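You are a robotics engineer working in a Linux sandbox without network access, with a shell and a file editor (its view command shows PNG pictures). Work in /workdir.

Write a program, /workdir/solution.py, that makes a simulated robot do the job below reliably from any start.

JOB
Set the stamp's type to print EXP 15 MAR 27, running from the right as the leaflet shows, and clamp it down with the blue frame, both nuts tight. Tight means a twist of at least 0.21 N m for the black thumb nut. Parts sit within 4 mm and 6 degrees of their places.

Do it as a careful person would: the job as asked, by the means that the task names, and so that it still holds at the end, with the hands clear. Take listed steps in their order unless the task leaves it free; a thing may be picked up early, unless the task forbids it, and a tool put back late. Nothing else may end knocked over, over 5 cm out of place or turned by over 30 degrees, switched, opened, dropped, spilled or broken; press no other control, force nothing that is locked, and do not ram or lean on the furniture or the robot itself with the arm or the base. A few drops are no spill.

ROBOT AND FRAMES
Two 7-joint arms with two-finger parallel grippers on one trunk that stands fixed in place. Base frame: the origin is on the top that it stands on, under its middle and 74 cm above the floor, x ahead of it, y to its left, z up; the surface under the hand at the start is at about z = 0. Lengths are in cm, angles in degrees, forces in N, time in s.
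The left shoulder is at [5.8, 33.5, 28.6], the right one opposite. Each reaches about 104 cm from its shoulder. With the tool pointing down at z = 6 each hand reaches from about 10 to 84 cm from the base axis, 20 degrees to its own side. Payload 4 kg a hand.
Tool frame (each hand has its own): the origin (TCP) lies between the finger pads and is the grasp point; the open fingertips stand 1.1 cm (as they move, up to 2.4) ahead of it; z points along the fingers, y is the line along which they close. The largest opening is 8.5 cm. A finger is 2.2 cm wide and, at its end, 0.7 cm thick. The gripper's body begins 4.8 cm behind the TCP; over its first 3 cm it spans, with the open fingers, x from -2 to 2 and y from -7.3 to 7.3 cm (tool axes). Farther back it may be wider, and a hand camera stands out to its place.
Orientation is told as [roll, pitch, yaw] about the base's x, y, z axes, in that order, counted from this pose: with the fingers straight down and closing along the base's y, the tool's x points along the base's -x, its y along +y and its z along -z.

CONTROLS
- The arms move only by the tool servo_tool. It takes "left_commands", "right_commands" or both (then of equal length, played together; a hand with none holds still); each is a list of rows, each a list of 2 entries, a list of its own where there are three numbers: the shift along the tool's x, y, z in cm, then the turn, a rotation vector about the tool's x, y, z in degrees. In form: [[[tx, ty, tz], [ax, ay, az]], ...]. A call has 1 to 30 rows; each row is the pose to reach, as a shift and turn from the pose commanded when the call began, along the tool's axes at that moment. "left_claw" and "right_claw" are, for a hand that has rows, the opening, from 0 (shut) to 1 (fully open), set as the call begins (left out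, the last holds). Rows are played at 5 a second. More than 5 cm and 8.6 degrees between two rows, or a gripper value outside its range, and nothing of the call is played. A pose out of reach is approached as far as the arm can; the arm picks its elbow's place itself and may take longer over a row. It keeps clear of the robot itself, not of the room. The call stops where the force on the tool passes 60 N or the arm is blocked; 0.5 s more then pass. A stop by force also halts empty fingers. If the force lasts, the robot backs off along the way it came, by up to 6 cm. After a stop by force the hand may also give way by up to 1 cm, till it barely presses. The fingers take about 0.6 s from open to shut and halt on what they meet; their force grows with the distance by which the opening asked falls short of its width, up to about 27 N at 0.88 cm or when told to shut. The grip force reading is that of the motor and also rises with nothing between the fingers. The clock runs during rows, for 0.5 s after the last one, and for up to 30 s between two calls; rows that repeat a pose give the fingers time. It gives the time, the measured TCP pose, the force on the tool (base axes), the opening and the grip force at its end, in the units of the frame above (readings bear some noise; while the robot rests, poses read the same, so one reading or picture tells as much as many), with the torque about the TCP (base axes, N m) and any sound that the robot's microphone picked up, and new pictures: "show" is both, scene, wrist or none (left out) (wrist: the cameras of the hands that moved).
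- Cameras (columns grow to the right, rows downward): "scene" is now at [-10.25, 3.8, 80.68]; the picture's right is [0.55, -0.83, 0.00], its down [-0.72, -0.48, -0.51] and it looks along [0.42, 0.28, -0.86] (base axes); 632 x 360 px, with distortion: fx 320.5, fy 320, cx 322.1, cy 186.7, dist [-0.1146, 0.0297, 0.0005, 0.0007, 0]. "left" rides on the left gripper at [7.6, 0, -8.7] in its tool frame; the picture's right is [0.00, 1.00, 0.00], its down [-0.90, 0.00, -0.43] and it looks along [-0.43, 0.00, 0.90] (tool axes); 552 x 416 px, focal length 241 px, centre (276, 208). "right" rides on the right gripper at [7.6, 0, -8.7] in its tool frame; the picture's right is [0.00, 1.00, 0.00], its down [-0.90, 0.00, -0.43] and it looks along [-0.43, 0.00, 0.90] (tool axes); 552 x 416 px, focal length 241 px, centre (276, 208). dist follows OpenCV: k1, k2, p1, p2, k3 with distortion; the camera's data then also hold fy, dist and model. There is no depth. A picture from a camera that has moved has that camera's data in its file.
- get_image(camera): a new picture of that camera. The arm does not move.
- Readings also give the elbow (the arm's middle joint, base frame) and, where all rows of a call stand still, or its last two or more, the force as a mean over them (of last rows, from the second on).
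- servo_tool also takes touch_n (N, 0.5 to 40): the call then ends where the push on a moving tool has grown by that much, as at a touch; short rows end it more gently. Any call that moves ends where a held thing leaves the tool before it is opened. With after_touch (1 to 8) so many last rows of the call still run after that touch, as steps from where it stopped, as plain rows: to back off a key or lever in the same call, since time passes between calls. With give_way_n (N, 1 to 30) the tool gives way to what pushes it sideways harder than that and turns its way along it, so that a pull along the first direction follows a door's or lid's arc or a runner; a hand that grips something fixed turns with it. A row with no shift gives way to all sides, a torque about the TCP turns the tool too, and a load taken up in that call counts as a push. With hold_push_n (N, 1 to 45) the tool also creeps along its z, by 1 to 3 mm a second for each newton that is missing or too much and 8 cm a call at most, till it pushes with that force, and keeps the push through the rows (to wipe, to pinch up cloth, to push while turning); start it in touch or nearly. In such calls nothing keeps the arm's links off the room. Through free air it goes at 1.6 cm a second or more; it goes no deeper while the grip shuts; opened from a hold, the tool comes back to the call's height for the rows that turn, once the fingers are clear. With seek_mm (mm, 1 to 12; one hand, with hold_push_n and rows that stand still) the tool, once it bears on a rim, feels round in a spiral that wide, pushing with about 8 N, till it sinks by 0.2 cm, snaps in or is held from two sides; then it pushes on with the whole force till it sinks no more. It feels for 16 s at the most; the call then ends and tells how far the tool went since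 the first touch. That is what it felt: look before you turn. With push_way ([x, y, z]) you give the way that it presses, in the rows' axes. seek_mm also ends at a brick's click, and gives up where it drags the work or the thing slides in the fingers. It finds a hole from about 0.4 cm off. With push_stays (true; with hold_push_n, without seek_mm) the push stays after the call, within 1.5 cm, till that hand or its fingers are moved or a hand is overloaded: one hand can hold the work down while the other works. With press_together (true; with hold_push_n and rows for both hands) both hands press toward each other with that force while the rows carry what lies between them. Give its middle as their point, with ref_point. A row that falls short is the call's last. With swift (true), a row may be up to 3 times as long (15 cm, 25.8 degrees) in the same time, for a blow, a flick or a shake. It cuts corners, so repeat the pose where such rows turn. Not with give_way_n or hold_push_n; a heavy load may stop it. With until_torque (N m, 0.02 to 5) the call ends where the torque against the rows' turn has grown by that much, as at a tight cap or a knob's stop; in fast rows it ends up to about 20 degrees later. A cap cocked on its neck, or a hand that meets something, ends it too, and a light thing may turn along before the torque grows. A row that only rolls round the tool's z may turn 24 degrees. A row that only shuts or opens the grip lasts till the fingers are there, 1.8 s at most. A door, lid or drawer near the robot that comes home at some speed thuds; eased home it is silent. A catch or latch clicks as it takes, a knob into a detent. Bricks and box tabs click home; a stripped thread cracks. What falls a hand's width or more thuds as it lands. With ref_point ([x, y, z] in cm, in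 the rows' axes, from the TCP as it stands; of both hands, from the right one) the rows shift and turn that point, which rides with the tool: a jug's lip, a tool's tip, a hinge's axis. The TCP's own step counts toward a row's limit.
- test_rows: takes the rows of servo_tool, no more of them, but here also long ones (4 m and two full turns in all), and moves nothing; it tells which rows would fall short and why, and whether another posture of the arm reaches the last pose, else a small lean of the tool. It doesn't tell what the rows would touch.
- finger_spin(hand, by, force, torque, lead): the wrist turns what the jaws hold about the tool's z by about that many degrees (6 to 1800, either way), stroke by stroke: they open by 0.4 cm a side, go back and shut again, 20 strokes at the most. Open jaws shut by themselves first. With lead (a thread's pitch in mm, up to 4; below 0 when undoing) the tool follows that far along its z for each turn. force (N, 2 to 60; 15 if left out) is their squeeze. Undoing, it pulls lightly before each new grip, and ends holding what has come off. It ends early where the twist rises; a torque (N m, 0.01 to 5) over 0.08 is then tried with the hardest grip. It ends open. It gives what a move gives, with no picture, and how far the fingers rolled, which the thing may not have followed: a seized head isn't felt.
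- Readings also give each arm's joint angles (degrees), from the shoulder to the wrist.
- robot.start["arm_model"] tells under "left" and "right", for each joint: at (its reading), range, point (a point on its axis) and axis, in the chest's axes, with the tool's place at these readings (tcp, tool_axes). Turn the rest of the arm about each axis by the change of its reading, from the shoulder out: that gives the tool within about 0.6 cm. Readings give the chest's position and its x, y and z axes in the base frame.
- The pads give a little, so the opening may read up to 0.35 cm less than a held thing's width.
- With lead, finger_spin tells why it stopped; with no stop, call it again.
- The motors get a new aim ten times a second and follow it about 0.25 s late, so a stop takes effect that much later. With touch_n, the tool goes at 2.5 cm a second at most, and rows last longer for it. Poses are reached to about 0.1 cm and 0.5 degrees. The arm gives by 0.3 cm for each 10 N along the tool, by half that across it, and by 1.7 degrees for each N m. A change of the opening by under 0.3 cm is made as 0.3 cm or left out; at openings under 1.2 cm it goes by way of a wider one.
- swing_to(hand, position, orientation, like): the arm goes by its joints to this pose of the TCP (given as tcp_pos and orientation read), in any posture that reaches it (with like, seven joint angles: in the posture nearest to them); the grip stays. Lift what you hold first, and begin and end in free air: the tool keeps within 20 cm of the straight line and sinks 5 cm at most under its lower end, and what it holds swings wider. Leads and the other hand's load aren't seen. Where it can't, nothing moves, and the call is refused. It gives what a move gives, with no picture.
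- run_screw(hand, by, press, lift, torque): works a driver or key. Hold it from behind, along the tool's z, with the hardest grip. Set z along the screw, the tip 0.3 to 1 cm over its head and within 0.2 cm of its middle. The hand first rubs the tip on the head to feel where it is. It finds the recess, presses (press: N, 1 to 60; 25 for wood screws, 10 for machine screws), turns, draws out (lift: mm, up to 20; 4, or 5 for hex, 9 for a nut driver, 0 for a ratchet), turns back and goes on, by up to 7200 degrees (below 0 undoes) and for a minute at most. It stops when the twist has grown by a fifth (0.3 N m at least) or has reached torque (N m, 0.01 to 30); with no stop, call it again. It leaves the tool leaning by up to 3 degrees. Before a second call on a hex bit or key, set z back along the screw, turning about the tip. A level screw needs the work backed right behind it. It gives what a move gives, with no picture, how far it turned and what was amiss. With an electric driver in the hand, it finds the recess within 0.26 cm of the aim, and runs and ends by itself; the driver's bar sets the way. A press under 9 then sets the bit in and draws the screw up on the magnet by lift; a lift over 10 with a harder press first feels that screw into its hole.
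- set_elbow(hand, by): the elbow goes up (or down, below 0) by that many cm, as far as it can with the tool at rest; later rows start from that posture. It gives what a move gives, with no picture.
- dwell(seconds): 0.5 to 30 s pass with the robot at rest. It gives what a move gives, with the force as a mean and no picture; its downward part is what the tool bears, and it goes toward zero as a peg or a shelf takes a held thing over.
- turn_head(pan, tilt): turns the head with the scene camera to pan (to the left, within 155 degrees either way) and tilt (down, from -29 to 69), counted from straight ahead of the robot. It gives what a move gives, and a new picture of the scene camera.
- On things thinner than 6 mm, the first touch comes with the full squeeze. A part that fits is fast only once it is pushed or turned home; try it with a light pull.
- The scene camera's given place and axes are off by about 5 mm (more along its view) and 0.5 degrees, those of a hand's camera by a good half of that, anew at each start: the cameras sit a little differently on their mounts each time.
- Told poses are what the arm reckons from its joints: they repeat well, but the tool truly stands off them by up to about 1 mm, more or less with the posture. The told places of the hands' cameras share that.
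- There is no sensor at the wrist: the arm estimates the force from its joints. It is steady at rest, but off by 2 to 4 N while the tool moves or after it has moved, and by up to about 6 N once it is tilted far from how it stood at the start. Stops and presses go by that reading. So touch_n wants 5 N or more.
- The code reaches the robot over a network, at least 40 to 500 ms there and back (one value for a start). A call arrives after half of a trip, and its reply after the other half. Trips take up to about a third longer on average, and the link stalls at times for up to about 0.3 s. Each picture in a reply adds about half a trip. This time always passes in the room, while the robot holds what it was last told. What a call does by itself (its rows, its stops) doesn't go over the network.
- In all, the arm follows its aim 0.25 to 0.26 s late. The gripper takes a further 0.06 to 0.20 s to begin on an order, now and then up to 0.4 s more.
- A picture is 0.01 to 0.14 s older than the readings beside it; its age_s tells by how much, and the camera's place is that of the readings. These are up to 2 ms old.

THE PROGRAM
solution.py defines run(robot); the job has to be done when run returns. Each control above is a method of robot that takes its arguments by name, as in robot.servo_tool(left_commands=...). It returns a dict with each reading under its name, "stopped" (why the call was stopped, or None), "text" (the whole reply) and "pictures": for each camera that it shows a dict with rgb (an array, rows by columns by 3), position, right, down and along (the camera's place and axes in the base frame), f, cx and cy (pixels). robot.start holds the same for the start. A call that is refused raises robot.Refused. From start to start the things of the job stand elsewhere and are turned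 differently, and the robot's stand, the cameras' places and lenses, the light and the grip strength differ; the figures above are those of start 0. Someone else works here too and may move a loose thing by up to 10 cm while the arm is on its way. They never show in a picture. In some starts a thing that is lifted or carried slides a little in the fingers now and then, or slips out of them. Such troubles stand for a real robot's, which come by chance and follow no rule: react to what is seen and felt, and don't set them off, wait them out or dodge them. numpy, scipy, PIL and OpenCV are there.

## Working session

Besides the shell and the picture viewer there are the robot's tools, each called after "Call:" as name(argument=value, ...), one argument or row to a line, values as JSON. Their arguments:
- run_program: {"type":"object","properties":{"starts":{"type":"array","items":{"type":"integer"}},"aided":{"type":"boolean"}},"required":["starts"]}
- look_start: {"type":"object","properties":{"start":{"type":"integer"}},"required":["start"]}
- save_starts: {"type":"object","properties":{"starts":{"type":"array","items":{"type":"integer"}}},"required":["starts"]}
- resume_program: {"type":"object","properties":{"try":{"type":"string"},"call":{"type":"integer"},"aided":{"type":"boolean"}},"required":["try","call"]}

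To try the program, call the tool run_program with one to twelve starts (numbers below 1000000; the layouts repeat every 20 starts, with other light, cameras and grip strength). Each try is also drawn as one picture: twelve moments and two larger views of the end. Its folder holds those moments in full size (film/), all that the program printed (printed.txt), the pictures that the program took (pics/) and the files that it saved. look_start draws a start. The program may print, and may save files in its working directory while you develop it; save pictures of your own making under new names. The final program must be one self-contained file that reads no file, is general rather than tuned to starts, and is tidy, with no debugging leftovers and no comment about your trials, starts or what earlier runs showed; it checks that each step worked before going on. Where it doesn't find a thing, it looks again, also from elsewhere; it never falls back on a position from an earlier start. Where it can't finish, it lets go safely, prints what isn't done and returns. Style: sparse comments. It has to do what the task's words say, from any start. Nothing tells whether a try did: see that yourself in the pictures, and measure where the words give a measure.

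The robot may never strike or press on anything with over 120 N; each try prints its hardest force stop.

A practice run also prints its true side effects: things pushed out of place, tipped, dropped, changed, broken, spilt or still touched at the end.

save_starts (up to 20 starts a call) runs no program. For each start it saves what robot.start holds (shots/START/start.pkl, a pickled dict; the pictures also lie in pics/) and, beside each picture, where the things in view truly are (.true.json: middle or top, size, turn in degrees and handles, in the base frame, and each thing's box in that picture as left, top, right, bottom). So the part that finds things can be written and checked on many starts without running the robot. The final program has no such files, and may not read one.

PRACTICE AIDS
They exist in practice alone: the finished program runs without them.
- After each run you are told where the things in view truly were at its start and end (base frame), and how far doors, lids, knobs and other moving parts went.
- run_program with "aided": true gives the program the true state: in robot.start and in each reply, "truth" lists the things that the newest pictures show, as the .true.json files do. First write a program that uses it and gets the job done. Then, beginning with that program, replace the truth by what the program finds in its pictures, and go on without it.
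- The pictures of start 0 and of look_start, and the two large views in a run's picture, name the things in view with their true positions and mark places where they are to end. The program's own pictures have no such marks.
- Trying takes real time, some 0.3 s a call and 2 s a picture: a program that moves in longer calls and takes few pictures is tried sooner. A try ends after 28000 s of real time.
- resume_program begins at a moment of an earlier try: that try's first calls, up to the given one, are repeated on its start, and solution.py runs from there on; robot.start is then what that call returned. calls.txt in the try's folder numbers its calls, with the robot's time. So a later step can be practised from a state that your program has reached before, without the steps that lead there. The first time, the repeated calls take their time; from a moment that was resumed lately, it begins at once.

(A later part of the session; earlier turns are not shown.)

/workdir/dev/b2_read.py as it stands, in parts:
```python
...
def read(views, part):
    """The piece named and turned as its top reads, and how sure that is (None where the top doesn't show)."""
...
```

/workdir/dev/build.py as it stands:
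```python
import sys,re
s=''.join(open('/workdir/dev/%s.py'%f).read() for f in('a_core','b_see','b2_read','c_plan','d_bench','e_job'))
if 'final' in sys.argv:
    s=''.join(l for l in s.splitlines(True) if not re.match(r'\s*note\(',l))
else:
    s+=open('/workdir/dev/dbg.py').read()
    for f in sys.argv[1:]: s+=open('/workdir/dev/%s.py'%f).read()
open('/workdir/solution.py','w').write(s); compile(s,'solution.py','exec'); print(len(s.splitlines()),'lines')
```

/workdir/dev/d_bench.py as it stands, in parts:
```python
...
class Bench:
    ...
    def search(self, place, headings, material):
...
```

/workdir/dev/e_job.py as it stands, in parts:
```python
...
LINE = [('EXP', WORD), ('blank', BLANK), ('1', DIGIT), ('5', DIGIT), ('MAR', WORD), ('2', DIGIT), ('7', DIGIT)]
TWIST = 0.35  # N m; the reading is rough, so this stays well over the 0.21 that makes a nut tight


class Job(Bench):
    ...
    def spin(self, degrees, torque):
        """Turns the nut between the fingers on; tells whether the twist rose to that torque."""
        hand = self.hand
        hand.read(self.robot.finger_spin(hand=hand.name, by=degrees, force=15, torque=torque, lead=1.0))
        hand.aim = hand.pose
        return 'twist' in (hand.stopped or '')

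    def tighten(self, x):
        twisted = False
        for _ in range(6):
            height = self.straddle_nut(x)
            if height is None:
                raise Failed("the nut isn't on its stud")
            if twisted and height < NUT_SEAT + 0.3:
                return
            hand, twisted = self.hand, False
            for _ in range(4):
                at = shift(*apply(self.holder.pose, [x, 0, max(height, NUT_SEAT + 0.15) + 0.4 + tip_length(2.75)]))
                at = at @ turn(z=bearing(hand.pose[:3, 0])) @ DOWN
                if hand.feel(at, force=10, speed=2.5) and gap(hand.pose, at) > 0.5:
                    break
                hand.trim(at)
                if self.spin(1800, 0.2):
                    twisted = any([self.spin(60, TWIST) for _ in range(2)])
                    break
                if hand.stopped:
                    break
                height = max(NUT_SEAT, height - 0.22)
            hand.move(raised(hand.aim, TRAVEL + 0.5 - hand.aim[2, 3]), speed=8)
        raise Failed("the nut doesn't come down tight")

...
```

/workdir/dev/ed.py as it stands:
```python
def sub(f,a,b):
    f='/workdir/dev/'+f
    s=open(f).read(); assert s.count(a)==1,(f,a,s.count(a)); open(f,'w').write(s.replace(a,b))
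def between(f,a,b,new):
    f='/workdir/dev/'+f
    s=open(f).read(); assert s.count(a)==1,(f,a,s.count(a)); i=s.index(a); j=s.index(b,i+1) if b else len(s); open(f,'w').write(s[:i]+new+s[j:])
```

```bash
cd /workdir/dev; cat d_bench.py; cat y6.py; cat sv.py; cat lib.py
```

```text
# ---------------------------------------------------------------- knowing the table

def obstacle(solid):
    return Part(Shape([solid]), np.eye(4))


class Bench:
    """What is known of the things on the table, and the looks that keep it up to date."""

    def __init__(self, robot):
        self.robot = robot
        self.hands = [Hand(robot, 'left'), Hand(robot, 'right')]
        self.hand = None
        self.body = [obstacle(disc(7, 0, 80))] + [obstacle(disc(6, 0, 34) + hand.shoulder * [1, 1, 0]) for hand in self.hands]
        self.limits, self.trays, self.homes = [], {}, {}
        self.tray_support = {'brass': 0.15, 'blue': 0.15}
        self.holder, self.fitted, self.loose = None, [], []
        self.clue = None

    def things(self, but=None):
        known = [*self.trays.values(), self.holder, *self.fitted, *self.loose]
        return [thing for thing in known if thing is not None and thing is not but]

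    def obstacles(self, but=None):
        return self.things(but) + self.body + self.limits

    def in_bounds(self, point):
        return 4 < point[0] < 60 and all(limit.distance(point[None] * [1, 1, 0])[0] > 0 for limit in self.limits + self.body)

    def hand_view(self, hand, reply):
        picture = reply['pictures'][hand.name]
        if hand.mount is None or (hand.mount_support < 0.78 and hand.opening > 8.4):
            mount, support = calibrated_mount(picture, inv(hand.pose) @ told_camera(picture))
            if support >= hand.mount_support:
                hand.mount, hand.mount_support = mount, support
        return View(picture, hand.pose @ hand.mount, hand.pose, hand.opening)

    def look(self):
        return self.hand_view(self.hand, self.hand.look())

    def overview(self, pan=0, down=66):
        for hand in self.hands:
            hand.park()
        picture = self.robot.turn_head(pan=pan, tilt=down)['pictures']['scene']
        return View(picture, told_camera(picture))

    def travel(self, hand, goal, opening):
        """Takes the empty hand over everything to the goal."""
        for other in self.hands:
            if other is not hand:
                other.park()
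        self.hand = hand
        way = [over(hand.aim, TRAVEL), goal]
        if hand.parked or not hand.can_follow(way):
            if not hand.parked:
                hand.move(raised(hand.aim, max(0.1, 20 - hand.aim[2, 3])))
            way = [goal]
            if not (hand.swing(raised(goal, max(0, 20 - goal[2, 3]))) and hand.can_follow(way)):
                return False
        return hand.move(*way, opening=opening)

    def view_of(self, point, distance=21.0, headings=range(0, 360, 30)):
        """A picture from a hand camera nearly above the point; None where neither hand gets there."""
        options = []
        for hand, heading, pitch, roll in product(self.hands, headings, (0, 10, -10, 20, -20, 32), (0, 12, -12, 24, -24)):
            T = shift(*point) @ turn(z=heading) @ turn(y=pitch) @ turn(x=roll) @ DOWN @ shift(0.2 * distance - 7.6, 0, 8.7 - distance)
            cost = hand.strain(T) + (abs(pitch - 5) + abs(roll)) / 5 + 3 * (hand is not self.hand)
            if cost < np.inf and T[2, 3] > TRAVEL:
                options.append((cost, hand, T))
        tried = []
        for _, hand, T in sorted(options, key=lambda option: option[0]):
            if len(tried) < 5 and not like_any(hand, T, tried) and clearance(apply(T, hand_points(8.5)), self.obstacles()) > 0.9:
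                if self.travel(hand, T, 8.5):
                    return self.look()
                tried.append((hand, T))
        return None

    def views_round(self, point, distance, headings):
        """Pictures of the point from up to three sides."""
        first = self.view_of(point, distance, headings)
        if first is None:
            return []
        views, hand, middle = [first], self.hand, self.hand.aim
        for side in (1, -1):
            for ahead, aside in ((4, 6), (0, 6), (-3, 5), (4, 3), (-4, 2)):
                T = middle @ shift(ahead, side * aside)
                T = raised(T, max(0, TRAVEL - T[2, 3]))
                free = hand.strain(T) < np.inf and clearance(apply(T, hand_points(8.5)), self.obstacles()) > 0.9
                if free and hand.can_follow([T]) and hand.move(T):
                    views.append(self.look())
                    break
        return views

    def chart(self, view):
        """Takes the trays, and the leaflet as a thing to keep off, from an overview."""
        blobs = [blob for blob in view.blobs(('brown', 'blue', 'brass'), 1.0, 150)
                 if 10 < blob.centre[0] < 42 and abs(blob.centre[1]) < 60 and blob.width > 9 and blob.length < 34]
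        if len(blobs) < 2:
            return False
        blobs = sorted(blobs, key=lambda blob: -blob.area)[:2]
        type_tray, clamp_tray = sorted(blobs, key=lambda blob: blob.length / blob.width)
        lane = np.stack(np.broadcast_arrays(np.arange(-10, 10.0), np.array([[2.5], [-2.5]]), 2.3), axis=2)
        left, right = view.sample(view.layers['blue'], apply(clamp_tray.pose, lane)).sum(axis=1)
        self.trays = {'brass': Part(TYPE_TRAY, type_tray.pose), 'blue': Part(CLAMP_TRAY, clamp_tray.pose @ turn(z=180 * (right > left)))}
        low, high = sorted(blob.centre[1] for blob in blobs)
        front = max(blob.outline[:, 0].max() for blob in blobs)
        prints = [blob.outline for blob in view.blobs(('red', 'blue'), 1.0, 0.5)
                  if front < blob.centre[0] < 75 and low - 15 < blob.centre[1] < high + 10]
        (x, y0, _), (_, y1, _) = (np.vstack(prints).min(axis=0), np.vstack(prints).max(axis=0)) if prints else ((46, low, 0), (0, high, 0))
        self.limits = [obstacle(np.r_[box(x - 4.5, 80, y0 - 6, y1 + 6, -1, 0), box(x + 12, 80, y0 - 6, y1 + 6, 27, 28)]),
                       obstacle(box(61, 99, -99, 99, -1, 99)),
                       obstacle(box(-99, 99, high + 29, 99, -1, 99)), obstacle(box(-99, 99, -99, low - 29, -1, 99))]
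        return True

    def survey(self):
        for hand in self.hands:
            self.hand_view(hand, self.robot.start)
        for pan, down in ((0, 66), (0, 58), (25, 62), (-25, 62)):
            view = self.overview(pan, down)
            if self.chart(view):
                return self.find_holder(view)
        raise Failed("the two trays aren't to be seen")

    def measure_tray(self, view, material):
        tray = self.trays[material]
        shown = view.shows(apply(tray.pose, tray.shape.edges.mean(axis=1))).mean()
        if view.overlooks(tray.centre, 4):
            fits = [fit_edges([view], tray.at(tray.pose @ turn(z=yaw)), (2, 2, 0.01, 0.01, 0.01, 5), reaches)
                    for yaw in ((0, 90) if tray.shape is TYPE_TRAY else (0,)) for reaches in ((22, 14, 8, 5, 3, 2), (5, 3, 2))]
            tray, support = max(fits, key=lambda fit: fit[1])
            note('tray', material, tray.centre, bearing(tray.pose[:, 0]), support, shown)
            if support * shown > min(0.45, self.tray_support[material]):
                self.trays[material], self.tray_support[material] = tray, support * shown

    def framed(self):
        return any(part.shape is FRAME for part in self.fitted)

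    def holder_shape(self):
        return CLAMPED if self.framed() else HOLDER

    def shift_holder(self, holder):
        for part in self.fitted:
            part.pose = holder.pose @ inv(self.holder.pose) @ part.pose
        self.holder = Part(HOLDER, holder.pose)

    def measure_holder(self, view, held=()):
        """Takes the holder's exact pose from the view; tells whether it was near where it stood."""
        level = Part(self.holder_shape(), raised(self.holder.pose, -self.holder.pose[2, 3]))
        near, far = (fit_edges([view], level, (0.3, 0.3, 0.08, 0.01, 0.01, 1.5), reaches, [*self.fitted, *held])
                     for reaches in ((2.5, 2, 1.5), (6, 4, 3, 2, 1.5)))
        holder, support = far if far[1] > near[1] + 0.02 else near
        note('holder', holder.pose[:3, 3], bearing(holder.pose[:, 0]), support)
        if support > 0.45:
            self.shift_holder(holder)
        return support > 0.45

    def find_holder(self, overview):
        strips = [blob for blob in overview.blobs(('red',), 1.2, 0.8) if self.in_bounds(blob.centre) and blob.length < 15]
        strips.sort(key=lambda blob: -blob.length)
        first, second = (tray.centre for tray in self.trays.values())
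        places = [blob.centre for blob in strips[:2]] + [first + (second - first) * share for share in (0.5, 0.7, 0.3)]
        for place in places * 2:
            view = self.view_of(place, 23.0)
            for strip in view.blobs(('red',), 1.2, 1.5) if view else ():
                if not self.in_bounds(strip.centre):
                    continue
                fits = []
                for yaw, along, across in product((0, 180), np.array([0, -1, 1]) * (12 - strip.length) / 2, (2.4, 2.9)):
                    holder = Part(self.holder_shape(), strip.pose @ turn(z=yaw) @ shift(along, across))
                    inside = [part.at(holder.pose @ inv(self.holder.pose) @ part.pose) for part in self.fitted]
                    fits.append(fit_edges([view], holder, (1, 1, 0.08, 0.01, 0.01, 4), (8, 5, 3, 2, 1.5), inside))
                holder, support = max(fits, key=lambda fit: fit[1])
                note('found holder', holder.pose[:3, 3], bearing(holder.pose[:, 0]), sorted(round(fit[1], 2) for fit in fits))
                if support > 0.55:
                    return self.shift_holder(holder)
        raise Failed("the type holder isn't to be found")

    def confirm(self, view, part, spread=LEVEL):
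        """The part as the view shows it near its pose; None if it isn't there."""
        others = self.things(but=part)
        spread = np.multiply(spread, [1] * 5 + [0.001 if part.shape is NUT else 1])
        patches = [Patch(view, part.shape.material, part.centre, part.shape.radius + 1.2, others)]
        fits = [settle([view], patches, start, spread, others) for start in (part, fit_outline(patches, part, spread))]
        seen, merit = max(fits, key=lambda fit: fit[1])
        note('confirm', part.name, seen.name, seen.centre, seen.centre - part.centre, angle(seen.pose, part.pose), merit)
        return seen if merit > 0.7 and np.linalg.norm(seen.centre - part.centre) < 1.2 else None

    def admit(self, part):
        if part.shape in (FRAME, NUT):
            part.name = 'frame' if part.shape is FRAME else 'nut'
        if part.shape is FRAME and tilt(part.pose) > 90:
            part.pose = part.pose @ shift(z=0.5) @ turn(x=180)
        if part.shape is NUT and 1 < tilt(part.pose) < 179:
            part.pose = part.pose @ turn(z=bearing(part.pose[2, :2]))
        self.loose = [known for known in self.loose if known.name != part.name or part.name in (None, 'nut')] + [part]
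        if part.name and tilt(part.pose) < 5:
            self.homes.setdefault(part.name, part.pose)

    def perch(self, view, point):
        """The point, or where its line of sight first nears something higher that a part could lie on."""
        ray = point + np.outer(np.arange(4.0, -0.01, -0.1), (view.eye - point) / (view.eye[2] - point[2]))
        hits = np.flatnonzero(np.min([thing.distance(ray) for thing in self.things()], axis=0) < 0)
        return ray[max(0, hits[0] - 8)] if len(hits) else point

    def take_stock(self, view, material):
        """Checks the known parts of this material that the view shows, and adds the others."""
        shapes = SHAPES[material]
        for part in [part for part in self.loose if part.shape in shapes and view.overlooks(part.centre, 2)]:
            seen = self.confirm(view, part)
            self.loose.remove(part)
            if seen and seen.name == part.name:
                self.loose.append(seen)
        tried, doubtful = [], []
        least, most = (15, 150) if material == 'blue' else (1.2, 40)
        for _ in range(16):
            known = [thing for thing in self.things() if thing.shape in shapes]
            blobs = [blob for blob in view.blobs((material,), 1.8, least, known)
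                     if blob.area < most and blob.width > 0.8 and self.in_bounds(blob.centre) and view.overlooks(blob.centre, 1.2)
                     and all(np.linalg.norm(blob.centre - point) > 0.6 for point in tried)]
            if not blobs:
                break
            blob = min(blobs, key=lambda blob: np.linalg.norm(blob.centre - view.eye))
            tried.append(blob.centre)
            blob.centre = self.perch(view, blob.centre)
            part, merit = recognise([view], shapes, blob.centre, self.things())
            note('blob', blob.centre, blob.area, part and (part.name, part.centre, bearing(part.pose[:, 0]), tilt(part.pose)), merit)
            if merit > 0.96 and tilt(part.pose) < 1 and (part.name or material != 'brass'):
                self.admit(part)
            elif merit > 0.5:
                doubtful.append((merit, blob))
        return [blob for _, blob in sorted(doubtful, key=lambda item: -item[0])]

    def inspect(self, blob, material):
        """Takes a part's pose, however it lies, from several close views."""
        if any(thing.shape.material == material and thing.distance(blob.centre[None])[0] < 0.1 for thing in self.things()):
            return
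        across = bearing(blob.pose[:, 1]) + np.array([0, 25, -25, 180, 155, 205])
        views = self.views_round(blob.centre, *((23.0, across) if material == 'blue' else (18.0, range(0, 360, 30))))
        part, merit = recognise(views, SHAPES[material], blob.centre, self.things())
        note('inspect', len(views), part and (part.name, part.centre, bearing(part.pose[:, 0]), tilt(part.pose)), merit)
        if merit > 0.62:
            self.admit(part)

    def places_to_look(self, material):
        """Points to look at for a missing part, the likeliest first, with the headings to look with."""
        anyhow = range(0, 360, 30)
        if self.clue is not None:
            clue, self.clue = self.clue, None
            yield np.r_[clue[:2], 2], anyhow
        tray = self.trays['brass' if material == 'brass' else 'blue']
        across = bearing(tray.pose[:, 1]) + np.array([0, 180, 20, -20, 160, 200])
        for offset in (0, 5, -5):
            yield apply(tray.pose, [offset, 0, 2]), anyhow if material == 'brass' else across
        known = [thing for thing in self.things() if thing.shape.material == material]
        blobs = [blob for blob in self.overview().blobs((material,), 1.5, 1.0, known) if self.in_bounds(blob.centre)]
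        for blob in sorted(blobs, key=lambda blob: abs(np.log(blob.area / (60 if material == 'blue' else 6))))[:5]:
            yield blob.centre, anyhow
        low, high = sorted(tray.centre[1] for tray in self.trays.values())
        for x, y in product((28, 17, 37), np.arange(low - 8, high + 16, 16)):
            yield np.array([x, y, 2.0]), anyhow

    def search(self, place, headings, material):
        view = self.view_of(place, 22.0, headings)
        if view is None:
            return []
        for tray in self.trays:
            self.measure_tray(view, tray)
        if material == 'black' and not self.framed():
            self.take_stock(view, 'blue')
        return self.take_stock(view, material)

    def known(self, material, name):
        """The loose part of that name, or else one that might be it."""
        parts = [part for part in self.loose if part.shape.material == material and part.name in (name, None)]
        return min(parts, key=lambda part: (part.name is None, tilt(part.pose) > 5, part.centre[0]), default=None)

    def find(self, material, name):
        places = self.places_to_look(material)
        while self.clue is not None or not self.known(material, name):
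            place = next(places, None)
            if place is None:
                raise Failed("it isn't to be found")
            for blob in self.search(*place, material)[:3]:
                if material == 'brass' or not self.known(material, name):
                    self.inspect(blob, material)
        return self.known(material, name)


def like_any(hand, T, tried):
    return any(hand is other and angle(T, pose) < 10 and gap(T, pose) < 4 for other, pose in tried)
from sv import *
def note(*a): pass
import lib; lib.note=note
ims=[]
for d in sorted(glob.glob('/workdir/runs/%s*'%sys.argv[1])):
    D=views(d.split('/')[-1]); fin=[t['centre'] for k,t in D[-1]['truth'].items() if k.startswith('nut')]
    for p in D:
        if p['held'] and p['held'][0]=='NUT':
            P=parts(p); v=V(p); j=Job.__new__(Job); j.holder=P[2]; j.fitted=[q for q in P[3:-1] if P[2].distance(q.centre[None])[0]<1.5]; j.in_hand=lambda: P[-1]
            j.measure_holder(v,[P[-1]]); x=10*np.sign(apply(inv(j.holder.pose),P[-1].centre)[0])
            s=apply(j.holder.pose,[x,0,0]); o=j.stud_offset(v,x); t=min(fin,key=lambda c:np.linalg.norm(c[:2]-s[:2]))
            R_=p['pose'][:2,:2]; print(d[-10:],x,(s[:2]-t[:2])@R_,((s+o)[:2]-t[:2])@R_)
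            ims.append(overlay(v,[Part(Shape([disc(.29,3,4.8)],pieces(circle(.28,4.8,sides=8)+circle(.28,3.1,sides=8),1)),shift(*o)@j.holder.pose@shift(x))],4,25))
while len(ims)%6: ims.append(ims[0]*0)
cv2.imwrite('/tmp/v.png',np.vstack([np.hstack(ims[i:i+6]) for i in range(0,len(ims),6)])[...,::-1])
# sv.py run k1 k2 ... [-h half] : overlay views
import sys,pickle,glob
from lib import *
def views(run):
    d=glob.glob('/workdir/runs/%s*'%run)[0]; D=pickle.load(open(d+'/views.pkl','rb'))
    for p in D: p['rgb']=cv2.imdecode(p['png'],1)
    return D
def parts(p,held=True):
    L=[Part(globals()[s],T,n) for s,T,n in p['things']]
    if held and p['held']: L.append(Part(globals()[p['held'][0]],p['held'][1],p['held'][2]))
    return L
if __name__=='__main__':
    a=sys.argv[1:]; raw='raw' in a; a=[x for x in a if x!='raw']
    D=views(a[0]); ks=list(map(int,a[1:])); sc=2 if len(ks)<5 else 1
    ims=[cv2.resize(overlay(V(D[k]),[] if raw else parts(D[k]),sc),(552*sc,416*sc)) for k in ks]
    for k,im in zip(ks,ims): cv2.putText(im,str(k),(5,20),0,.7,(255,0,0),2)
    c=min(len(ims),2 if sc==2 else 3)
    while len(ims)%c: ims.append(ims[0]*0)
    cv2.imwrite('/tmp/v.png',np.vstack([np.hstack(ims[i:i+c]) for i in range(0,len(ims),c)])[...,::-1])
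import numpy as np, itertools, os
def note(*a): print(*a)
for f in ('a_core','b_see','b2_read','c_plan','d_bench','e_job'):
    if os.path.exists('/workdir/dev/%s.py'%f): exec(open('/workdir/dev/%s.py'%f).read())
from dat import *
import dat
np.set_printoptions(precision=3,suppress=True,linewidth=170)
def V(p): return View(p,p['C'],p.get('pose'),p.get('opening'))
def TT(t): return shift(t['centre'][0],t['centre'][1],t['foot_top_z'][0])@turn(z=t['yaw'])
def overlay(v,items,sc=3,half=None,gam=.7):
    im=(255*(cv2.resize(v.rgb,None,fx=sc,fy=sc,interpolation=cv2.INTER_CUBIC).clip(0,255)/255)**gam).astype(np.uint8)
    for part in items:
        if not len(part.shape.edges): continue
        e=apply(part.pose,part.shape.edges); ok=~part.hides(e.mean(1),v.eye)
        for a,b in np.clip((v.project(e[ok])+.5)*sc-.5,-9999,9999): cv2.line(im,tuple(((a*.75+b*.25)*16).astype(int)),tuple(((a*.25+b*.75)*16).astype(int)),(0,255,0),1,cv2.LINE_AA,4)
    if half:
        c=(v.project(items[0].centre)*sc).astype(int); h=half*sc
        im=np.pad(im,((h,h),(h,h),(0,0)))[max(c[1],0):max(c[1],0)+2*h,max(c[0],0):max(c[0],0)+2*h].copy()
    return im
def padcal(p,M):
    v=View(p,M); best=(0,None)
    for d in sorted(itertools.product((0,-.35,.35),repeat=3),key=lambda d:np.abs(d).sum()):
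        G,q=fit_edges([v],Part(PADS,shift(*d)),(.3,)*6,(10,6,4,3,2,1.5),pivot=M[:3,3])
        if q>.6: G,q=fit_edges([v],Part(PADS,shift(*G.pose[:3,3])),(.3,)*6,(4,3,2,1.5,1.5),pivot=M[:3,3])
        if q>best[0]: best=(q,G.pose)
        if q>.78: break
    return inv(best[1])@M
def load(s):
    D=dat.load(s)
    for n in('left','right'):
        p=[p for p in D if p['cam']==n][0]; M=padcal(p,p['M'])
        for p in D:
            if p['cam']==n: p['C']=p['pose']@M
    return D
def shape_of(k):
    k=k.split()[0]
    return WORD if k in('expiry','march','april') else BLANK if k=='blank' else NUT if k.startswith('nut') else DIGIT
```

```bash
cd /workdir/runs; ls | tail -30; grep -h "finge" 020_start15/log.txt | cut -c1-420 | head -20; echo; grep -h "finge" 020_start8/log.txt | cut -c1-420 | head; echo; cat 021*/printed.txt | cut -c1-400 | head -60
```

```text
014_start21
015_start20
015_start24
015_start27
015_start33
015_start35
015_start36
016_start1
017_start1
018_start0
018_start1
018_start15
018_start4
019_start15
019_start18
019_start2
019_start3
019_start4
019_start5
019_start6
019_start7
020_start10
020_start11
020_start12
020_start13
020_start14
020_start15
020_start8
020_start9
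021_start15
#307 620s finge l [11.83, -4.45, 6.04] [0.2, -0.8, -121.7] F[-1.3, 0.9, -0.1] o4.25 J[39, 54, -67, 118, 64, 56, 161] E[33, 12, 54] by=1800 orque=0.2   ['fingers rolled: 940.0', 'strokes: 6']
#309 693s finge l [11.76, -4.45, 5.98] [1.0, 0.1, -121.8] F[-1.0, 1.8, 0.2] o3.92 J[40, 54, -67, 117, 64, 57, 159] E[32, 12, 54] by=1800 orque=0.2   ['fingers rolled: 900.0', 'strokes: 6']
#311 734s finge l [11.81, -4.48, 6.01] [0.2, 0.1, -66.1] F[-1.8, 0.2, 1.8] o3.92 J[44, 48, -57, 117, 56, 49, 112] E[29, 12, 57] by=1800 orque=0.2  the twist at the wrist rose to the torque asked for ['fingers rolled: 336.0', 'strokes: 4']
#312 742s finge l [11.79, -4.48, 6.03] [0.0, 0.1, -126.0] F[-0.3, -0.6, -0.7] o3.92 J[40, 54, -67, 117, 63, 57, 165] E[33, 12, 54] by=60 orque=0.35   ['fingers rolled: 60.0', 'strokes: 1']
#313 763s finge l [11.8, -4.46, 6.03] [0.0, 0.1, -129.9] F[-0.6, 0.4, 0.9] o4.00 J[40, 54, -67, 117, 63, 57, 169] E[33, 12, 54] by=60 orque=0.35   ['fingers rolled: 60.0', 'strokes: 2']
#323 795s finge l [11.82, -4.4, 5.97] [0.4, 0.2, 98.6] F[-1.7, 0.3, -1.0] o3.92 J[79, 32, -2, 118, 2, 29, -1] E[11, 11, 64] by=1800 orque=0.2  the twist at the wrist rose to the torque asked for ['fingers rolled: 0.0', 'strokes: 2']
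#324 802s finge l [11.83, -4.43, 5.96] [-0.1, 0.3, 38.7] F[0.5, -0.5, 0.4] o4.00 J[63, 35, -24, 118, 26, 32, 35] E[17, 12, 63] by=60 orque=0.35   ['fingers rolled: 60.0', 'strokes: 1']
#325 817s finge l [11.84, -4.43, 6.04] [-0.4, 0.4, 6.6] F[-2.1, 0.9, 1.6] o4.25 J[55, 38, -36, 118, 37, 36, 57] E[21, 12, 62] by=60 orque=0.35   ['fingers rolled: 60.0', 'strokes: 2']
#332 839s finge l [11.78, -4.34, 6.01] [0.3, 0.0, 98.0] F[0.3, 0.3, 0.9] o3.92 J[71, 33, -14, 118, 14, 30, -12] E[14, 12, 64] by=1800 orque=0.2  the twist at the wrist rose to the torque asked for ['fingers rolled: 1.0', 'strokes: 2']
#333 847s finge l [11.84, -4.4, 6.0] [0.1, 0.2, 38.0] F[0.1, -1.3, -0.7] o4.00 J[58, 36, -31, 118, 32, 35, 30] E[20, 12, 63] by=60 orque=0.35   ['fingers rolled: 60.0', 'strokes: 1']
#334 855s finge l [11.83, -4.45, 6.03] [-0.4, 0.2, -22.1] F[-0.6, -0.6, 0.1] o4.20 J[49, 42, -47, 117, 47, 41, 76] E[25, 13, 60] by=60 orque=0.35   ['fingers rolled: 60.0', 'strokes: 1']
#342 879s finge l [11.81, -4.45, 6.01] [0.1, -0.2, 98.1] F[0.0, -0.1, -0.5] o3.92 J[69, 34, -16, 118, 17, 31, -16] E[15, 12, 64] by=1800 orque=0.2  the twist at the wrist rose to the torque asked for ['fingers rolled: 1.0', 'strokes: 2']
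#343 886s finge l [11.79, -4.44, 6.01] [-0.1, 0.0, 38.3] F[-1.0, 0.8, -0.4] o4.00 J[58, 37, -33, 117, 34, 35, 27] E[20, 12, 62] by=60 orque=0.35   ['fingers rolled: 60.0', 'strokes: 1']
#344 893s finge l [11.85, -4.44, 6.04] [-0.1, 0.0, -21.8] F[-1.5, 1.3, 0.2] o4.20 J[48, 43, -48, 117, 48, 42, 74] E[25, 12, 60] by=60 orque=0.35   ['fingers rolled: 60.0', 'strokes: 1']
#352 918s finge l [11.78, -4.36, 5.95] [0.1, -0.5, 96.4] F[-0.1, -1.6, 0.1] o3.92 J[68, 34, -18, 117, 19, 32, -16] E[15, 12, 64] by=1800 orque=0.2  the twist at the wrist rose to the torque asked for ['fingers rolled: 1.0', 'strokes: 2']
#353 926s finge l [11.82, -4.4, 5.97] [0.5, -0.1, 36.3] F[-0.7, 0.3, 1.1] o4.00 J[56, 38, -35, 117, 36, 36, 28] E[21, 12, 62] by=60 orque=0.35   ['fingers rolled: 60.0', 'strokes: 1']
#354 933s finge l [11.82, -4.44, 5.98] [0.4, 0.1, -23.4] F[-0.4, -0.6, -0.6] o4.20 J[48, 44, -50, 117, 50, 44, 75] E[26, 12, 59] by=60 orque=0.35   ['fingers rolled: 60.0', 'strokes: 1']
#362 958s finge l [11.78, -4.32, 5.98] [0.1, -0.2, 96.3] F[0.4, -0.1, 1.0] o3.92 J[67, 34, -19, 118, 20, 32, -17] E[16, 12, 64] by=1800 orque=0.2  the twist at the wrist rose to the torque asked for ['fingers rolled: 2.0', 'strokes: 2']
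#363 965s finge l [11.89, -4.38, 6.02] [0.2, -0.2, 36.5] F[0.4, 1.0, 0.2] o4.00 J[56, 38, -35, 117, 36, 37, 27] E[21, 12, 62] by=60 orque=0.35   ['fingers rolled: 60.0', 'strokes: 1']
#364 981s finge l [11.91, -4.43, 6.06] [-0.2, 0.1, 5.0] F[-1.3, -2.4, 1.7] o4.25 J[51, 40, -43, 117, 44, 40, 52] E[24, 13, 61] by=60 orque=0.35  the twist at the wrist rose to the torque asked for ['fingers rolled: 49.0', 'strokes: 2']

#236 402s finge r [24.87, -14.19, 6.02] [-0.6, -0.6, -10.8] F[-2.2, 0.1, -0.8] o3.88 J[88, 35, 60, 140, -57, 35, -174] E[8, -9, 63] by=1800 orque=0.2   ['fingers rolled: 970.0', 'strokes: 6']
#238 475s finge r [24.87, -14.19, 5.83] [-0.7, -0.6, -10.6] F[-0.1, -0.4, 0.7] o3.88 J[88, 35, 58, 140, -57, 34, -173] E[8, -9, 63] by=1800 orque=0.2   ['fingers rolled: 900.0', 'strokes: 6']
#240 515s finge r [24.86, -14.3, 5.81] [-0.2, -0.3, 93.0] F[-0.3, 0.2, 0.8] o3.88 J[67, 26, 30, 140, -38, 21, -91] E[14, -16, 66] by=1800 orque=0.2  the twist at the wrist rose to the torque asked for ['fingers rolled: 307.0', 'strokes: 4']
#241 527s finge r [24.84, -14.28, 5.81] [-0.1, -0.4, 80.1] F[-0.4, -0.6, 1.1] o3.88 J[70, 27, 33, 140, -42, 22, -100] E[13, -15, 66] by=60 orque=0.35  the twist at the wrist rose to the torque asked for ['fingers rolled: 2.0', 'strokes: 2']
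#242 538s finge r [24.86, -14.27, 5.8] [0.0, -0.4, 74.4] F[-1.6, -0.5, 1.3] o3.88 J[71, 27, 35, 140, -43, 23, -104] E[13, -15, 66] by=60 orque=0.35  the twist at the wrist rose to the torque asked for ['fingers rolled: 1.0', 'strokes: 2']
#286 664s finge l [25.02, 5.81, 6.13] [-0.7, 0.5, -100.6] F[-2.7, 1.2, 2.0] o4.08 J[11, 50, -67, 124, 62, 53, 163] E[38, 28, 56] by=1800 orque=0.2   ['fingers rolled: 940.0', 'strokes: 6']
#288 736s finge l [25.02, 5.81, 5.9] [-0.3, 0.7, -101.0] F[-1.3, 1.4, -0.8] o3.88 J[12, 51, -68, 125, 64, 54, 162] E[38, 27, 55] by=1800 orque=0.2   ['fingers rolled: 900.0', 'strokes: 6']
#290 777s finge l [24.95, 5.81, 5.94] [-0.2, 0.1, -21.6] F[-1.3, 0.8, 0.9] o3.88 J[19, 40, -51, 126, 53, 39, 94] E[32, 25, 61] by=1800 orque=0.2  the twist at the wrist rose to the torque asked for ['fingers rolled: 335.0', 'strokes: 4']
#291 788s finge l [24.96, 5.8, 5.92] [0.0, 0.1, -29.4] F[-0.2, 0.6, 1.2] o3.88 J[18, 42, -53, 126, 54, 41, 100] E[33, 25, 60] by=60 orque=0.35  the twist at the wrist rose to the torque asked for ['fingers rolled: 1.0', 'strokes: 2']
#292 800s finge l [24.99, 5.78, 5.89] [0.0, 0.1, -30.6] F[0.3, 1.9, 2.5] o3.88 J[18, 42, -54, 126, 55, 41, 101] E[33, 25, 60] by=60 orque=0.35  the twist at the wrist rose to the torque asked for ['fingers rolled: 1.0', 'strokes: 2']

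0 0.5 [0.2, 0.1, -66.1] [0.08, -0.26, -0.05] 4.25 0.0 None
0 0 [0.2, 0.1, -66.1] [0.16, -0.38, -0.12] 2.6 21.8 None
2 None [0.2, 0.1, -67.8] [0.17, -0.3, 0.02] 2.6 22.0 None
2 None [0.2, 0.1, -69.7] [-0.02, -0.11, 0.11] 2.6 21.3 None
2 None [0.3, 0.1, -71.9] [-0.01, -0.03, 0.23] 2.6 22.1 None
4 None [0.3, 0.0, -75.8] [-0.09, -0.21, 0.0] 2.6 21.8 None
4 None [0.2, 0.0, -79.7] [0.37, -0.21, 0.34] 2.64 22.1 None
4 None [0.2, -0.1, -83.5] [0.05, -0.33, 0.3] 2.68 22.1 None
4 None [0.2, 0.2, -87.8] [0.16, -0.27, 0.18] 2.73 22.0 None
4 None [0.2, 0.2, -91.7] [0.16, 0.13, 0.22] 2.75 21.2 None
4 None [0.2, 0.0, -95.7] [-0.01, 0.02, 0.36] 2.75 21.7 None
0 0.5 [0.2, 0.0, -95.9] [-0.07, -0.05, 0.07] 4.29 0.0 None
-28 None [0.2, 0.0, -68.1] [0.38, -0.09, 0.14] 4.29 0.0 None
0 0 [0.2, 0.0, -68.3] [0.44, -0.2, 0.04] 2.73 21.8 None
10 None [0.1, 0.0, -78.0] [0.12, -0.24, 0.05] 2.6 21.7 None
0 0.5 [0.2, 0.0, -78.1] [0.07, -0.09, 0.01] 4.25 0.0 None
-10 None [0.2, 0.0, -68.2] [0.1, -0.11, 0.02] 4.25 0.1 None
0.3 15 None 40.0
0.26 15 the twist at the wrist rose to the torque asked for 22.0
0.35 60 None 40.0
```

```bash
cd /workdir/dev; python - <<'E'
from ed import *
sub('e_job.py',"TWIST = 0.35  # N m; the reading is rough, so this stays well over the 0.21 that makes a nut tight\n",
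"TWISTS = (0.35, 0.29, 0.25, 0.23)  # N m; from what a strong grip reaches down to just over the 0.21 that is tight\n")
sub('e_job.py',"twisted = any([self.spin(60, TWIST) for _ in range(2)])","self.spin(60, TWISTS[0])\n                    twisted = any(self.spin(60, torque) for torque in TWISTS)")
E
python build.py; python sm.py 019; python sm.py 020; python y6.py 020
```

```text
1759 lines
019_start15  real 724 hold 0.58 conf 0.78 {'blank': 6, '5': 2} blank:lean8/8 blank:SLIP[20 -0 7] blank:mishap blank:insp1.09 blank:lean8/8 blank:lean52/38 blank:SLIP[19 7 6] blank:mishap blank:insp1.08 blank:lean30/60 blank:short blank:lean38/52 blank:mishap blank:lean38/52 5:lean30/30 7:lean6/6 frame:lean3/3 right nut:lean3/3
019_start18  real 905 hold 0.59 conf 1.05 {} 
019_start2 real 1015 hold 0.76 conf 0.95 {'left nut': 9} 5:lean6/6 7:lean6/6
019_start3  real 974 hold 0.72 conf 0.01 {'EXP': 2, 'left nut': 2} EXP:SLIP[28 13 7] EXP:mishap EXP:insp1.05 EXP:lean57/45 EXP:lean8/8 EXP:mishap 5:lean3/3 7:lean9/9 left nut:mishap
019_start4 real 1147 hold 0.62 conf 0.65 {'blank': 3} EXP:insp1.14 blank:insp0.91 blank:mishap blank:lean15/15 blank:mishap blank:insp0.87 blank:lean8/8 blank:mishap 1:SLIP[30 20 6] 1:mishap 2:SLIP[30 16 7] 2:mishap
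019_start5 real 1228 hold 0.56 conf 0.72 {'EXP': 3, 'blank': 2, 'left nut': 11} EXP:lean3/3 EXP:SLIP[19 -12 7] EXP:mishap EXP:insp1.08 EXP:lean42/60 EXP:short EXP:lean46/45 EXP:short EXP:lean39/52 EXP:lean38/52 EXP:mishap EXP:lean38/52 blank:SLIP[21 13 7] blank:mishap blank:insp1.08 2:SLIP[27 14 7] 2:mishap 7:SLIP[27 28 6] 7:mishap
019_start6 real 1001 hold 0.64 conf 0.93 {} blank:REFUSED blank:lean12/12 5:lean6/6
019_start7  real 939 hold 0.71 conf 0.97 {'right nut': 2} 5:lean6/6 7:lean3/3
020_start10  real 956 hold 0.52 conf 0.98 {'frame': 3, 'right nut': 2, 'left nut': 3} 7:SLIP[27 28 6] 7:mishap
020_start11  real 960 hold 0.59 conf 0.89 {'5': 2} 5:SLIP[24 -2 7] 5:mishap 5:insp1.05 5:lean25/30
020_start12  real 907 hold 0.72 conf 0.95 {} 5:lean3/3 7:lean9/9 T-right nut:short T-left nut:short
020_start13  real 915 hold 0.62 conf 0.98 {'right nut': 2} blank:lean15/15 5:lean24/24 MAR:lean3/3 2:lean6/6 7:lean9/9
020_start14  real 916 hold 0.64 conf 0.98 {'frame': 5} T-left nut:short
020_start15 real 1089 hold 0.62 conf 1.05 {'blank': 2, '5': 2, 'right nut': 10} blank:lean8/8 1:SLIP[21 28 6] 1:mishap 5:lean30/30 2:SLIP[21 24 6] 2:mishap 2:SLIP[21 23 7] 2:mishap 7:lean6/6 frame:lean3/3 right nut:lean3/3 T-right nut:short
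020_start8  real 966 hold 0.66 conf 0.94 {'right nut': 8} EXP:insp1.12 left nut:insp0.96
020_start9  real 973 hold 0.64 conf 0.97 {'left nut': 2} EXP:insp1.16 1:SLIP[25 -1 7] 1:mishap 5:short MAR:SLIP[36 17 7] MAR:mishap
20_start10 10.0 [ 0.069 -0.156] [ 0.135 -0.164]
20_start10 -10.0 [ 0.219 -0.174] [ 0.216 -0.185]
20_start11 10.0 [ 0.009 -0.028] [0.066 0.002]
20_start11 -10.0 [-0.065  0.066] [0.026 0.02 ]
20_start12 10.0 [-0.116 -0.063] [-0.009  0.023]
20_start12 -10.0 [ 0.017 -0.006] [-0.005  0.014]
20_start13 10.0 [ 0.037 -0.145] [ 0.108 -0.084]
20_start13 -10.0 [-0.11  -0.113] [-0.051 -0.139]
20_start14 10.0 [-0.004 -0.009] [0.075 0.052]
20_start14 -10.0 [0.209 0.044] [ 0.127 -0.031]
20_start15 10.0 [ 0.153 -0.103] [0.165 0.039]
020_start8 10.0 [ 0.052 -0.153] [ 0.052 -0.153]
020_start8 -10.0 [-0.025  0.015] [0.046 0.072]
020_start9 10.0 [ 0.002 -0.071] [ 0.078 -0.037]
020_start9 -10.0 [0.027 0.021] [0.036 0.057]
```

```bash
cd /workdir/runs; for s in 020_start15 020_start8; do echo $s; grep -E "lowered nut|\* stud|T nut|STEP|plan nut|gripped|confirm nut|SLIP" $s/log.txt | sed -n '/right nut on/,$p' | cut -c1-200; done
```

```text
020_start15
  * STEP putting the right nut on
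  * plan nut left lean 3.00 3.00 width 2.75 5.55 cost 3
  * confirm nut nut [18.81 -22.92 1.30] [0.04 0.01 0.00] 0.00 1.05
  T nut0 [18.8, -23.0, 1.3] -178.0 1
  * gripped 2.60 2.75 [-0.04 0.02 0.01]
  T nut0 [18.8, -23.0, 6.8] -178.0 1
  T nut0 [10.6, -2.7, 6.8] -164.0 1
  * stud [11.87 -4.55 4.02] [-0.10 -0.10 0.00] 0.80
  T nut0 [11.9, -4.6, 6.8] -164.0 1
  T nut0 [11.9, -4.5, 6.2] -164.0 1
  T nut0 [11.9, -4.6, 5.5] -164.0 1
  * lowered nut [0.01 0.01 0.94] [-0.90 1.00 1.80]
  T nut0 [11.9, -4.6, 6.2] -164.0 1
  T nut0 [12.0, -4.6, 6.2] -164.0 1
  T nut0 [11.9, -4.5, 5.4] -164.0 1
  * lowered nut [0.07 -0.06 0.92] [-0.20 -0.20 1.70]
  T nut0 [12.0, -4.5, 6.1] -164.0 1
  T nut0 [12.0, -4.7, 6.2] -164.0 1
  T nut0 [12.0, -4.6, 6.1] -164.0 1
  T nut0 [12.0, -4.6, 5.5] -164.0 1
  * lowered nut [0.04 -0.03 0.97] [-1.10 -0.40 0.70]
  T nut0 [12.0, -4.6, 6.2] -164.0 1
  T nut0 [11.8, -4.7, 6.1] -164.0 1
  T nut0 [11.9, -4.7, 5.5] -164.0 1
  * lowered nut [-0.03 -0.01 0.97] [-0.80 0.50 0.90]
  T nut0 [11.9, -4.7, 6.2] -164.0 1
  T nut0 [11.8, -4.5, 6.1] -164.0 1
  T nut0 [11.8, -4.5, 5.4] -164.0 1
  * lowered nut [0.02 -0.02 0.90] [0.10 0.10 3.50]
  T nut0 [11.8, -4.5, 6.1] -164.0 1
  T nut0 [12.1, -4.7, 6.1] -164.0 1
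  T nut0 [12.0, -4.7, 5.5] -164.0 1
  * lowered nut [0.00 0.02 0.97] [-0.80 -0.60 2.30]
  T nut0 [12.1, -4.7, 6.2] -164.0 1
  T nut0 [12.0, -4.6, 6.1] -164.0 0
  T nut0 [12.0, -4.5, 6.1] -164.0 0
  T nut0 [12.1, -4.4, 5.5] -164.0 0
  * lowered nut [0.11 -0.09 0.98] [-0.40 0.60 2.60]
  T nut0 [12.1, -4.4, 6.2] -164.0 0
  T nut0 [11.8, -4.7, 6.1] -164.0 1
  T nut0 [11.8, -4.7, 5.5] -164.0 1
  * lowered nut [-0.05 0.02 0.98] [-1.90 -1.50 1.80]
  T nut0 [11.8, -4.7, 6.2] -164.0 1
  T nut0 [12.0, -4.6, 6.1] -164.0 1
  T nut0 [12.0, -4.5, 5.5] -164.0 1
  * lowered nut [0.00 0.02 0.97] [-0.60 2.80 0.50]
  T nut0 [12.0, -4.5, 6.2] -164.0 1
  T nut0 [11.8, -4.4, 6.1] -164.0 1
  T nut0 [11.8, -4.4, 4.5] -164.0 1
  * lowered nut [0.03 -0.00 -0.01] [-2.80 0.90 0.60]
  T nut0 [11.8, -4.4, 4.4] -164.0 0
  * STEP tightening the right nut
  T nut0 [11.8, -4.4, 4.1] -9.0 0
  T nut0 [11.8, -4.4, 3.9] 171.0 0
  T nut0 [11.8, -4.4, 3.8] -179.0 0
  T nut0 [11.8, -4.4, 3.8] 169.0 0
  T nut0 [11.8, -4.4, 3.8] 168.0 0
  T nut0 [11.8, -4.4, 3.8] 167.0 0
  T nut0 [11.8, -4.4, 3.8] 166.0 0
  T nut0 [11.8, -4.4, 3.8] 165.0 0
  T nut0 [11.8, -4.4, 3.8] 164.0 0
020_start8
  * STEP putting the right nut on
  * plan nut right lean 0.00 0.00 width 2.75 5.55 cost 0
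  * confirm nut nut [33.10 -32.50 1.30] [-0.00 -0.01 0.00] 0.00 1.03
  T nut1 [33.1, -32.6, 1.3] -174.0 1
  * gripped 2.75 2.75 [-0.05 0.08 -0.00]
  T nut1 [33.2, -32.6, 6.7] -174.0 1
  T nut1 [23.2, -15.2, 6.7] 127.0 1
  T nut1 [23.1, -15.3, 6.7] 127.0 1
  * stud [24.90 -14.21 3.69] [0.03 -0.17 0.00] 0.49
  T nut1 [25.0, -14.1, 6.7] 127.0 1
  T nut1 [25.0, -14.1, 5.8] 127.0 1
  T nut1 [24.8, -14.0, 5.8] 127.0 1
  T nut1 [24.8, -14.1, 5.8] 127.0 1
  T nut1 [24.8, -14.1, 5.5] 127.0 1
  * lowered nut [-0.01 -0.00 1.25] [-0.20 -1.00 0.30]
  T nut1 [24.8, -14.1, 6.2] 127.0 1
  T nut1 [24.8, -14.1, 5.8] 127.0 1
  T nut1 [24.9, -14.1, 5.5] 127.0 1
  * lowered nut [0.00 -0.01 1.27] [0.30 -2.30 0.40]
  T nut1 [24.9, -14.1, 6.2] 127.0 1
  T nut1 [24.7, -14.2, 5.8] 127.0 1
  T nut1 [24.8, -14.1, 5.5] 127.0 1
  * lowered nut [0.01 -0.05 1.26] [0.90 0.20 2.00]
  T nut1 [24.8, -14.2, 6.2] 127.0 1
  T nut1 [24.8, -14.0, 5.8] 128.0 1
  T nut1 [24.8, -14.0, 5.5] 128.0 1
  * lowered nut [0.02 0.03 1.26] [-0.50 -0.50 1.70]
  T nut1 [24.7, -14.0, 6.2] 128.0 1
  T nut1 [24.9, -14.2, 5.8] 127.0 1
  T nut1 [25.0, -14.1, 5.8] 127.0 1
  T nut1 [25.0, -14.1, 5.4] 127.0 1
  * lowered nut [0.02 -0.00 1.16] [0.20 -1.30 1.50]
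  T nut1 [25.0, -14.1, 6.1] 127.0 1
  T nut1 [24.7, -14.1, 5.8] 127.0 1
  T nut1 [24.7, -14.1, 5.5] 127.0 1
  * lowered nut [0.02 0.03 1.24] [-1.00 -1.30 2.50]
  T nut1 [24.7, -14.0, 6.2] 127.0 1
  T nut1 [24.9, -14.0, 5.8] 127.0 1
  T nut1 [24.9, -13.9, 5.5] 127.0 1
  * lowered nut [0.02 0.02 1.26] [-1.10 0.70 0.90]
  T nut1 [24.9, -13.9, 6.2] 127.0 1
  T nut1 [24.9, -14.3, 5.8] 127.0 1
  T nut1 [24.9, -14.2, 4.4] 128.0 0
  * lowered nut [-0.00 0.00 0.19] [0.50 0.20 1.30]
  * STEP tightening the right nut
  T nut1 [24.9, -14.2, 4.1] -123.0 0
  T nut1 [24.9, -14.2, 3.9] 57.0 0
  T nut1 [24.9, -14.2, 3.8] 115.0 0
  T nut1 [24.9, -14.2, 3.8] 102.0 0
  T nut1 [24.9, -14.2, 3.8] 96.0 0
  * STEP putting the left nut on
  * plan nut left lean 0.00 0.00 width 2.75 5.55 cost 0
  * confirm nut nut [24.10 -33.44 1.30] [-0.08 -0.08 0.00] 0.00 1.03
  T nut0 [24.1, -33.4, 1.3] -175.0 1
  * gripped 2.72 2.75 [0.02 0.00 -0.05]
  T nut0 [24.1, -33.4, 6.8] -175.0 1
  T nut0 [23.8, 7.7, 6.6] -162.0 1
  * stud [24.96 5.72 3.85] [-0.01 -0.09 0.00] 0.81
  T nut0 [24.9, 5.8, 6.6] -162.0 1
  T nut0 [25.0, 5.7, 5.9] -162.0 1
  T nut0 [25.0, 5.8, 4.4] -163.0 0
  * lowered nut [0.03 -0.04 0.06] [1.70 1.20 3.40]
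  * STEP tightening the left nut
  T nut0 [25.0, 5.8, 4.1] -33.0 0
  T nut0 [25.0, 5.8, 3.9] 147.0 0
  T nut0 [25.0, 5.8, 3.8] -179.0 0
  T nut0 [25.0, 5.8, 3.8] 173.0 0
  T nut0 [25.0, 5.8, 3.8] 171.0 0
  * STEP checking the stamp
  * STEP tidying the spare type
```

```bash
cd /workdir/dev; cat > y7.py <<'E'
import sys,glob,re,numpy as np
from scipy.spatial.transform import Rotation as R
np.set_printoptions(precision=2,suppress=True)
for pre in sys.argv[1:]:
  for d in sorted(glob.glob('/workdir/runs/%s*'%pre)):
    L=open(d+'/log.txt').read().split('\n'); seq=[]; last=None; stud=None
    for l in L:
        m=re.match(r'#\d+ \d+s servo (\w) (\[.*?\]) (\[.*?\])',l)
        if m: last=(m[1],np.array(eval(m[2])),eval(m[3]))
        if '* stud' in l: stud=l.strip(); seq=[]
        if 'lowered nut' in l and stud:
            v=np.array(list(map(float,re.search(r'\[(.*?)\]',l)[1].split()))); seq.append((last,v))
            if v[2]<0.6:
                Rm=R.from_euler('xyz',last[2],degrees=True).as_matrix()@np.diag([-1,1,-1])
                so=np.array(list(map(float,re.findall(r'\[(.*?)\]',stud)[1].split())))
                print(d[-11:],last[0],len(seq),'moved',((last[1]-seq[0][0][1])@Rm)[:2],'studoff',(so@Rm)[:2],stud.split()[-1],'yaw',last[2][2]); stud=None
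E
python y7.py 018 019 020
```

```text
020_start10 l 2 moved [-0.11  0.05] studoff [ 0.07 -0.01] 0.83 yaw 104.8
020_start10 l 3 moved [-0.04  0.05] studoff [-0.   -0.01] 0.82 yaw 119.7
020_start11 l 1 moved [0. 0.] studoff [0.06 0.02] 0.84 yaw 104.8
020_start11 r 1 moved [0. 0.] studoff [ 0.09 -0.04] 0.80 yaw -120.3
020_start12 l 1 moved [0. 0.] studoff [0.11 0.09] 0.83 yaw 119.8
020_start12 l 1 moved [0. 0.] studoff [-0.02  0.02] 0.85 yaw 134.3
020_start13 l 2 moved [-0.15  0.05] studoff [0.07 0.06] 0.84 yaw 119.8
020_start13 r 1 moved [0. 0.] studoff [ 0.06 -0.03] 0.81 yaw -105.7
020_start14 l 1 moved [0. 0.] studoff [0.08 0.06] 0.83 yaw 120.2
020_start14 l 1 moved [0. 0.] studoff [-0.08 -0.08] 0.84 yaw 134.4
020_start15 l 10 moved [-0.16 -0.09] studoff [0.02 0.14] 0.80 yaw 128.4
/020_start8 r 8 moved [-0.04  0.12] studoff [-0.06  0.16] 0.49 yaw -149.8
/020_start8 l 1 moved [0. 0.] studoff [0.07 0.05] 0.81 yaw 119.2
/020_start9 l 1 moved [0. 0.] studoff [0.07 0.03] 0.82 yaw 105.4
/020_start9 l 2 moved [-0.07  0.03] studoff [0.01 0.04] 0.81 yaw 134.3
```

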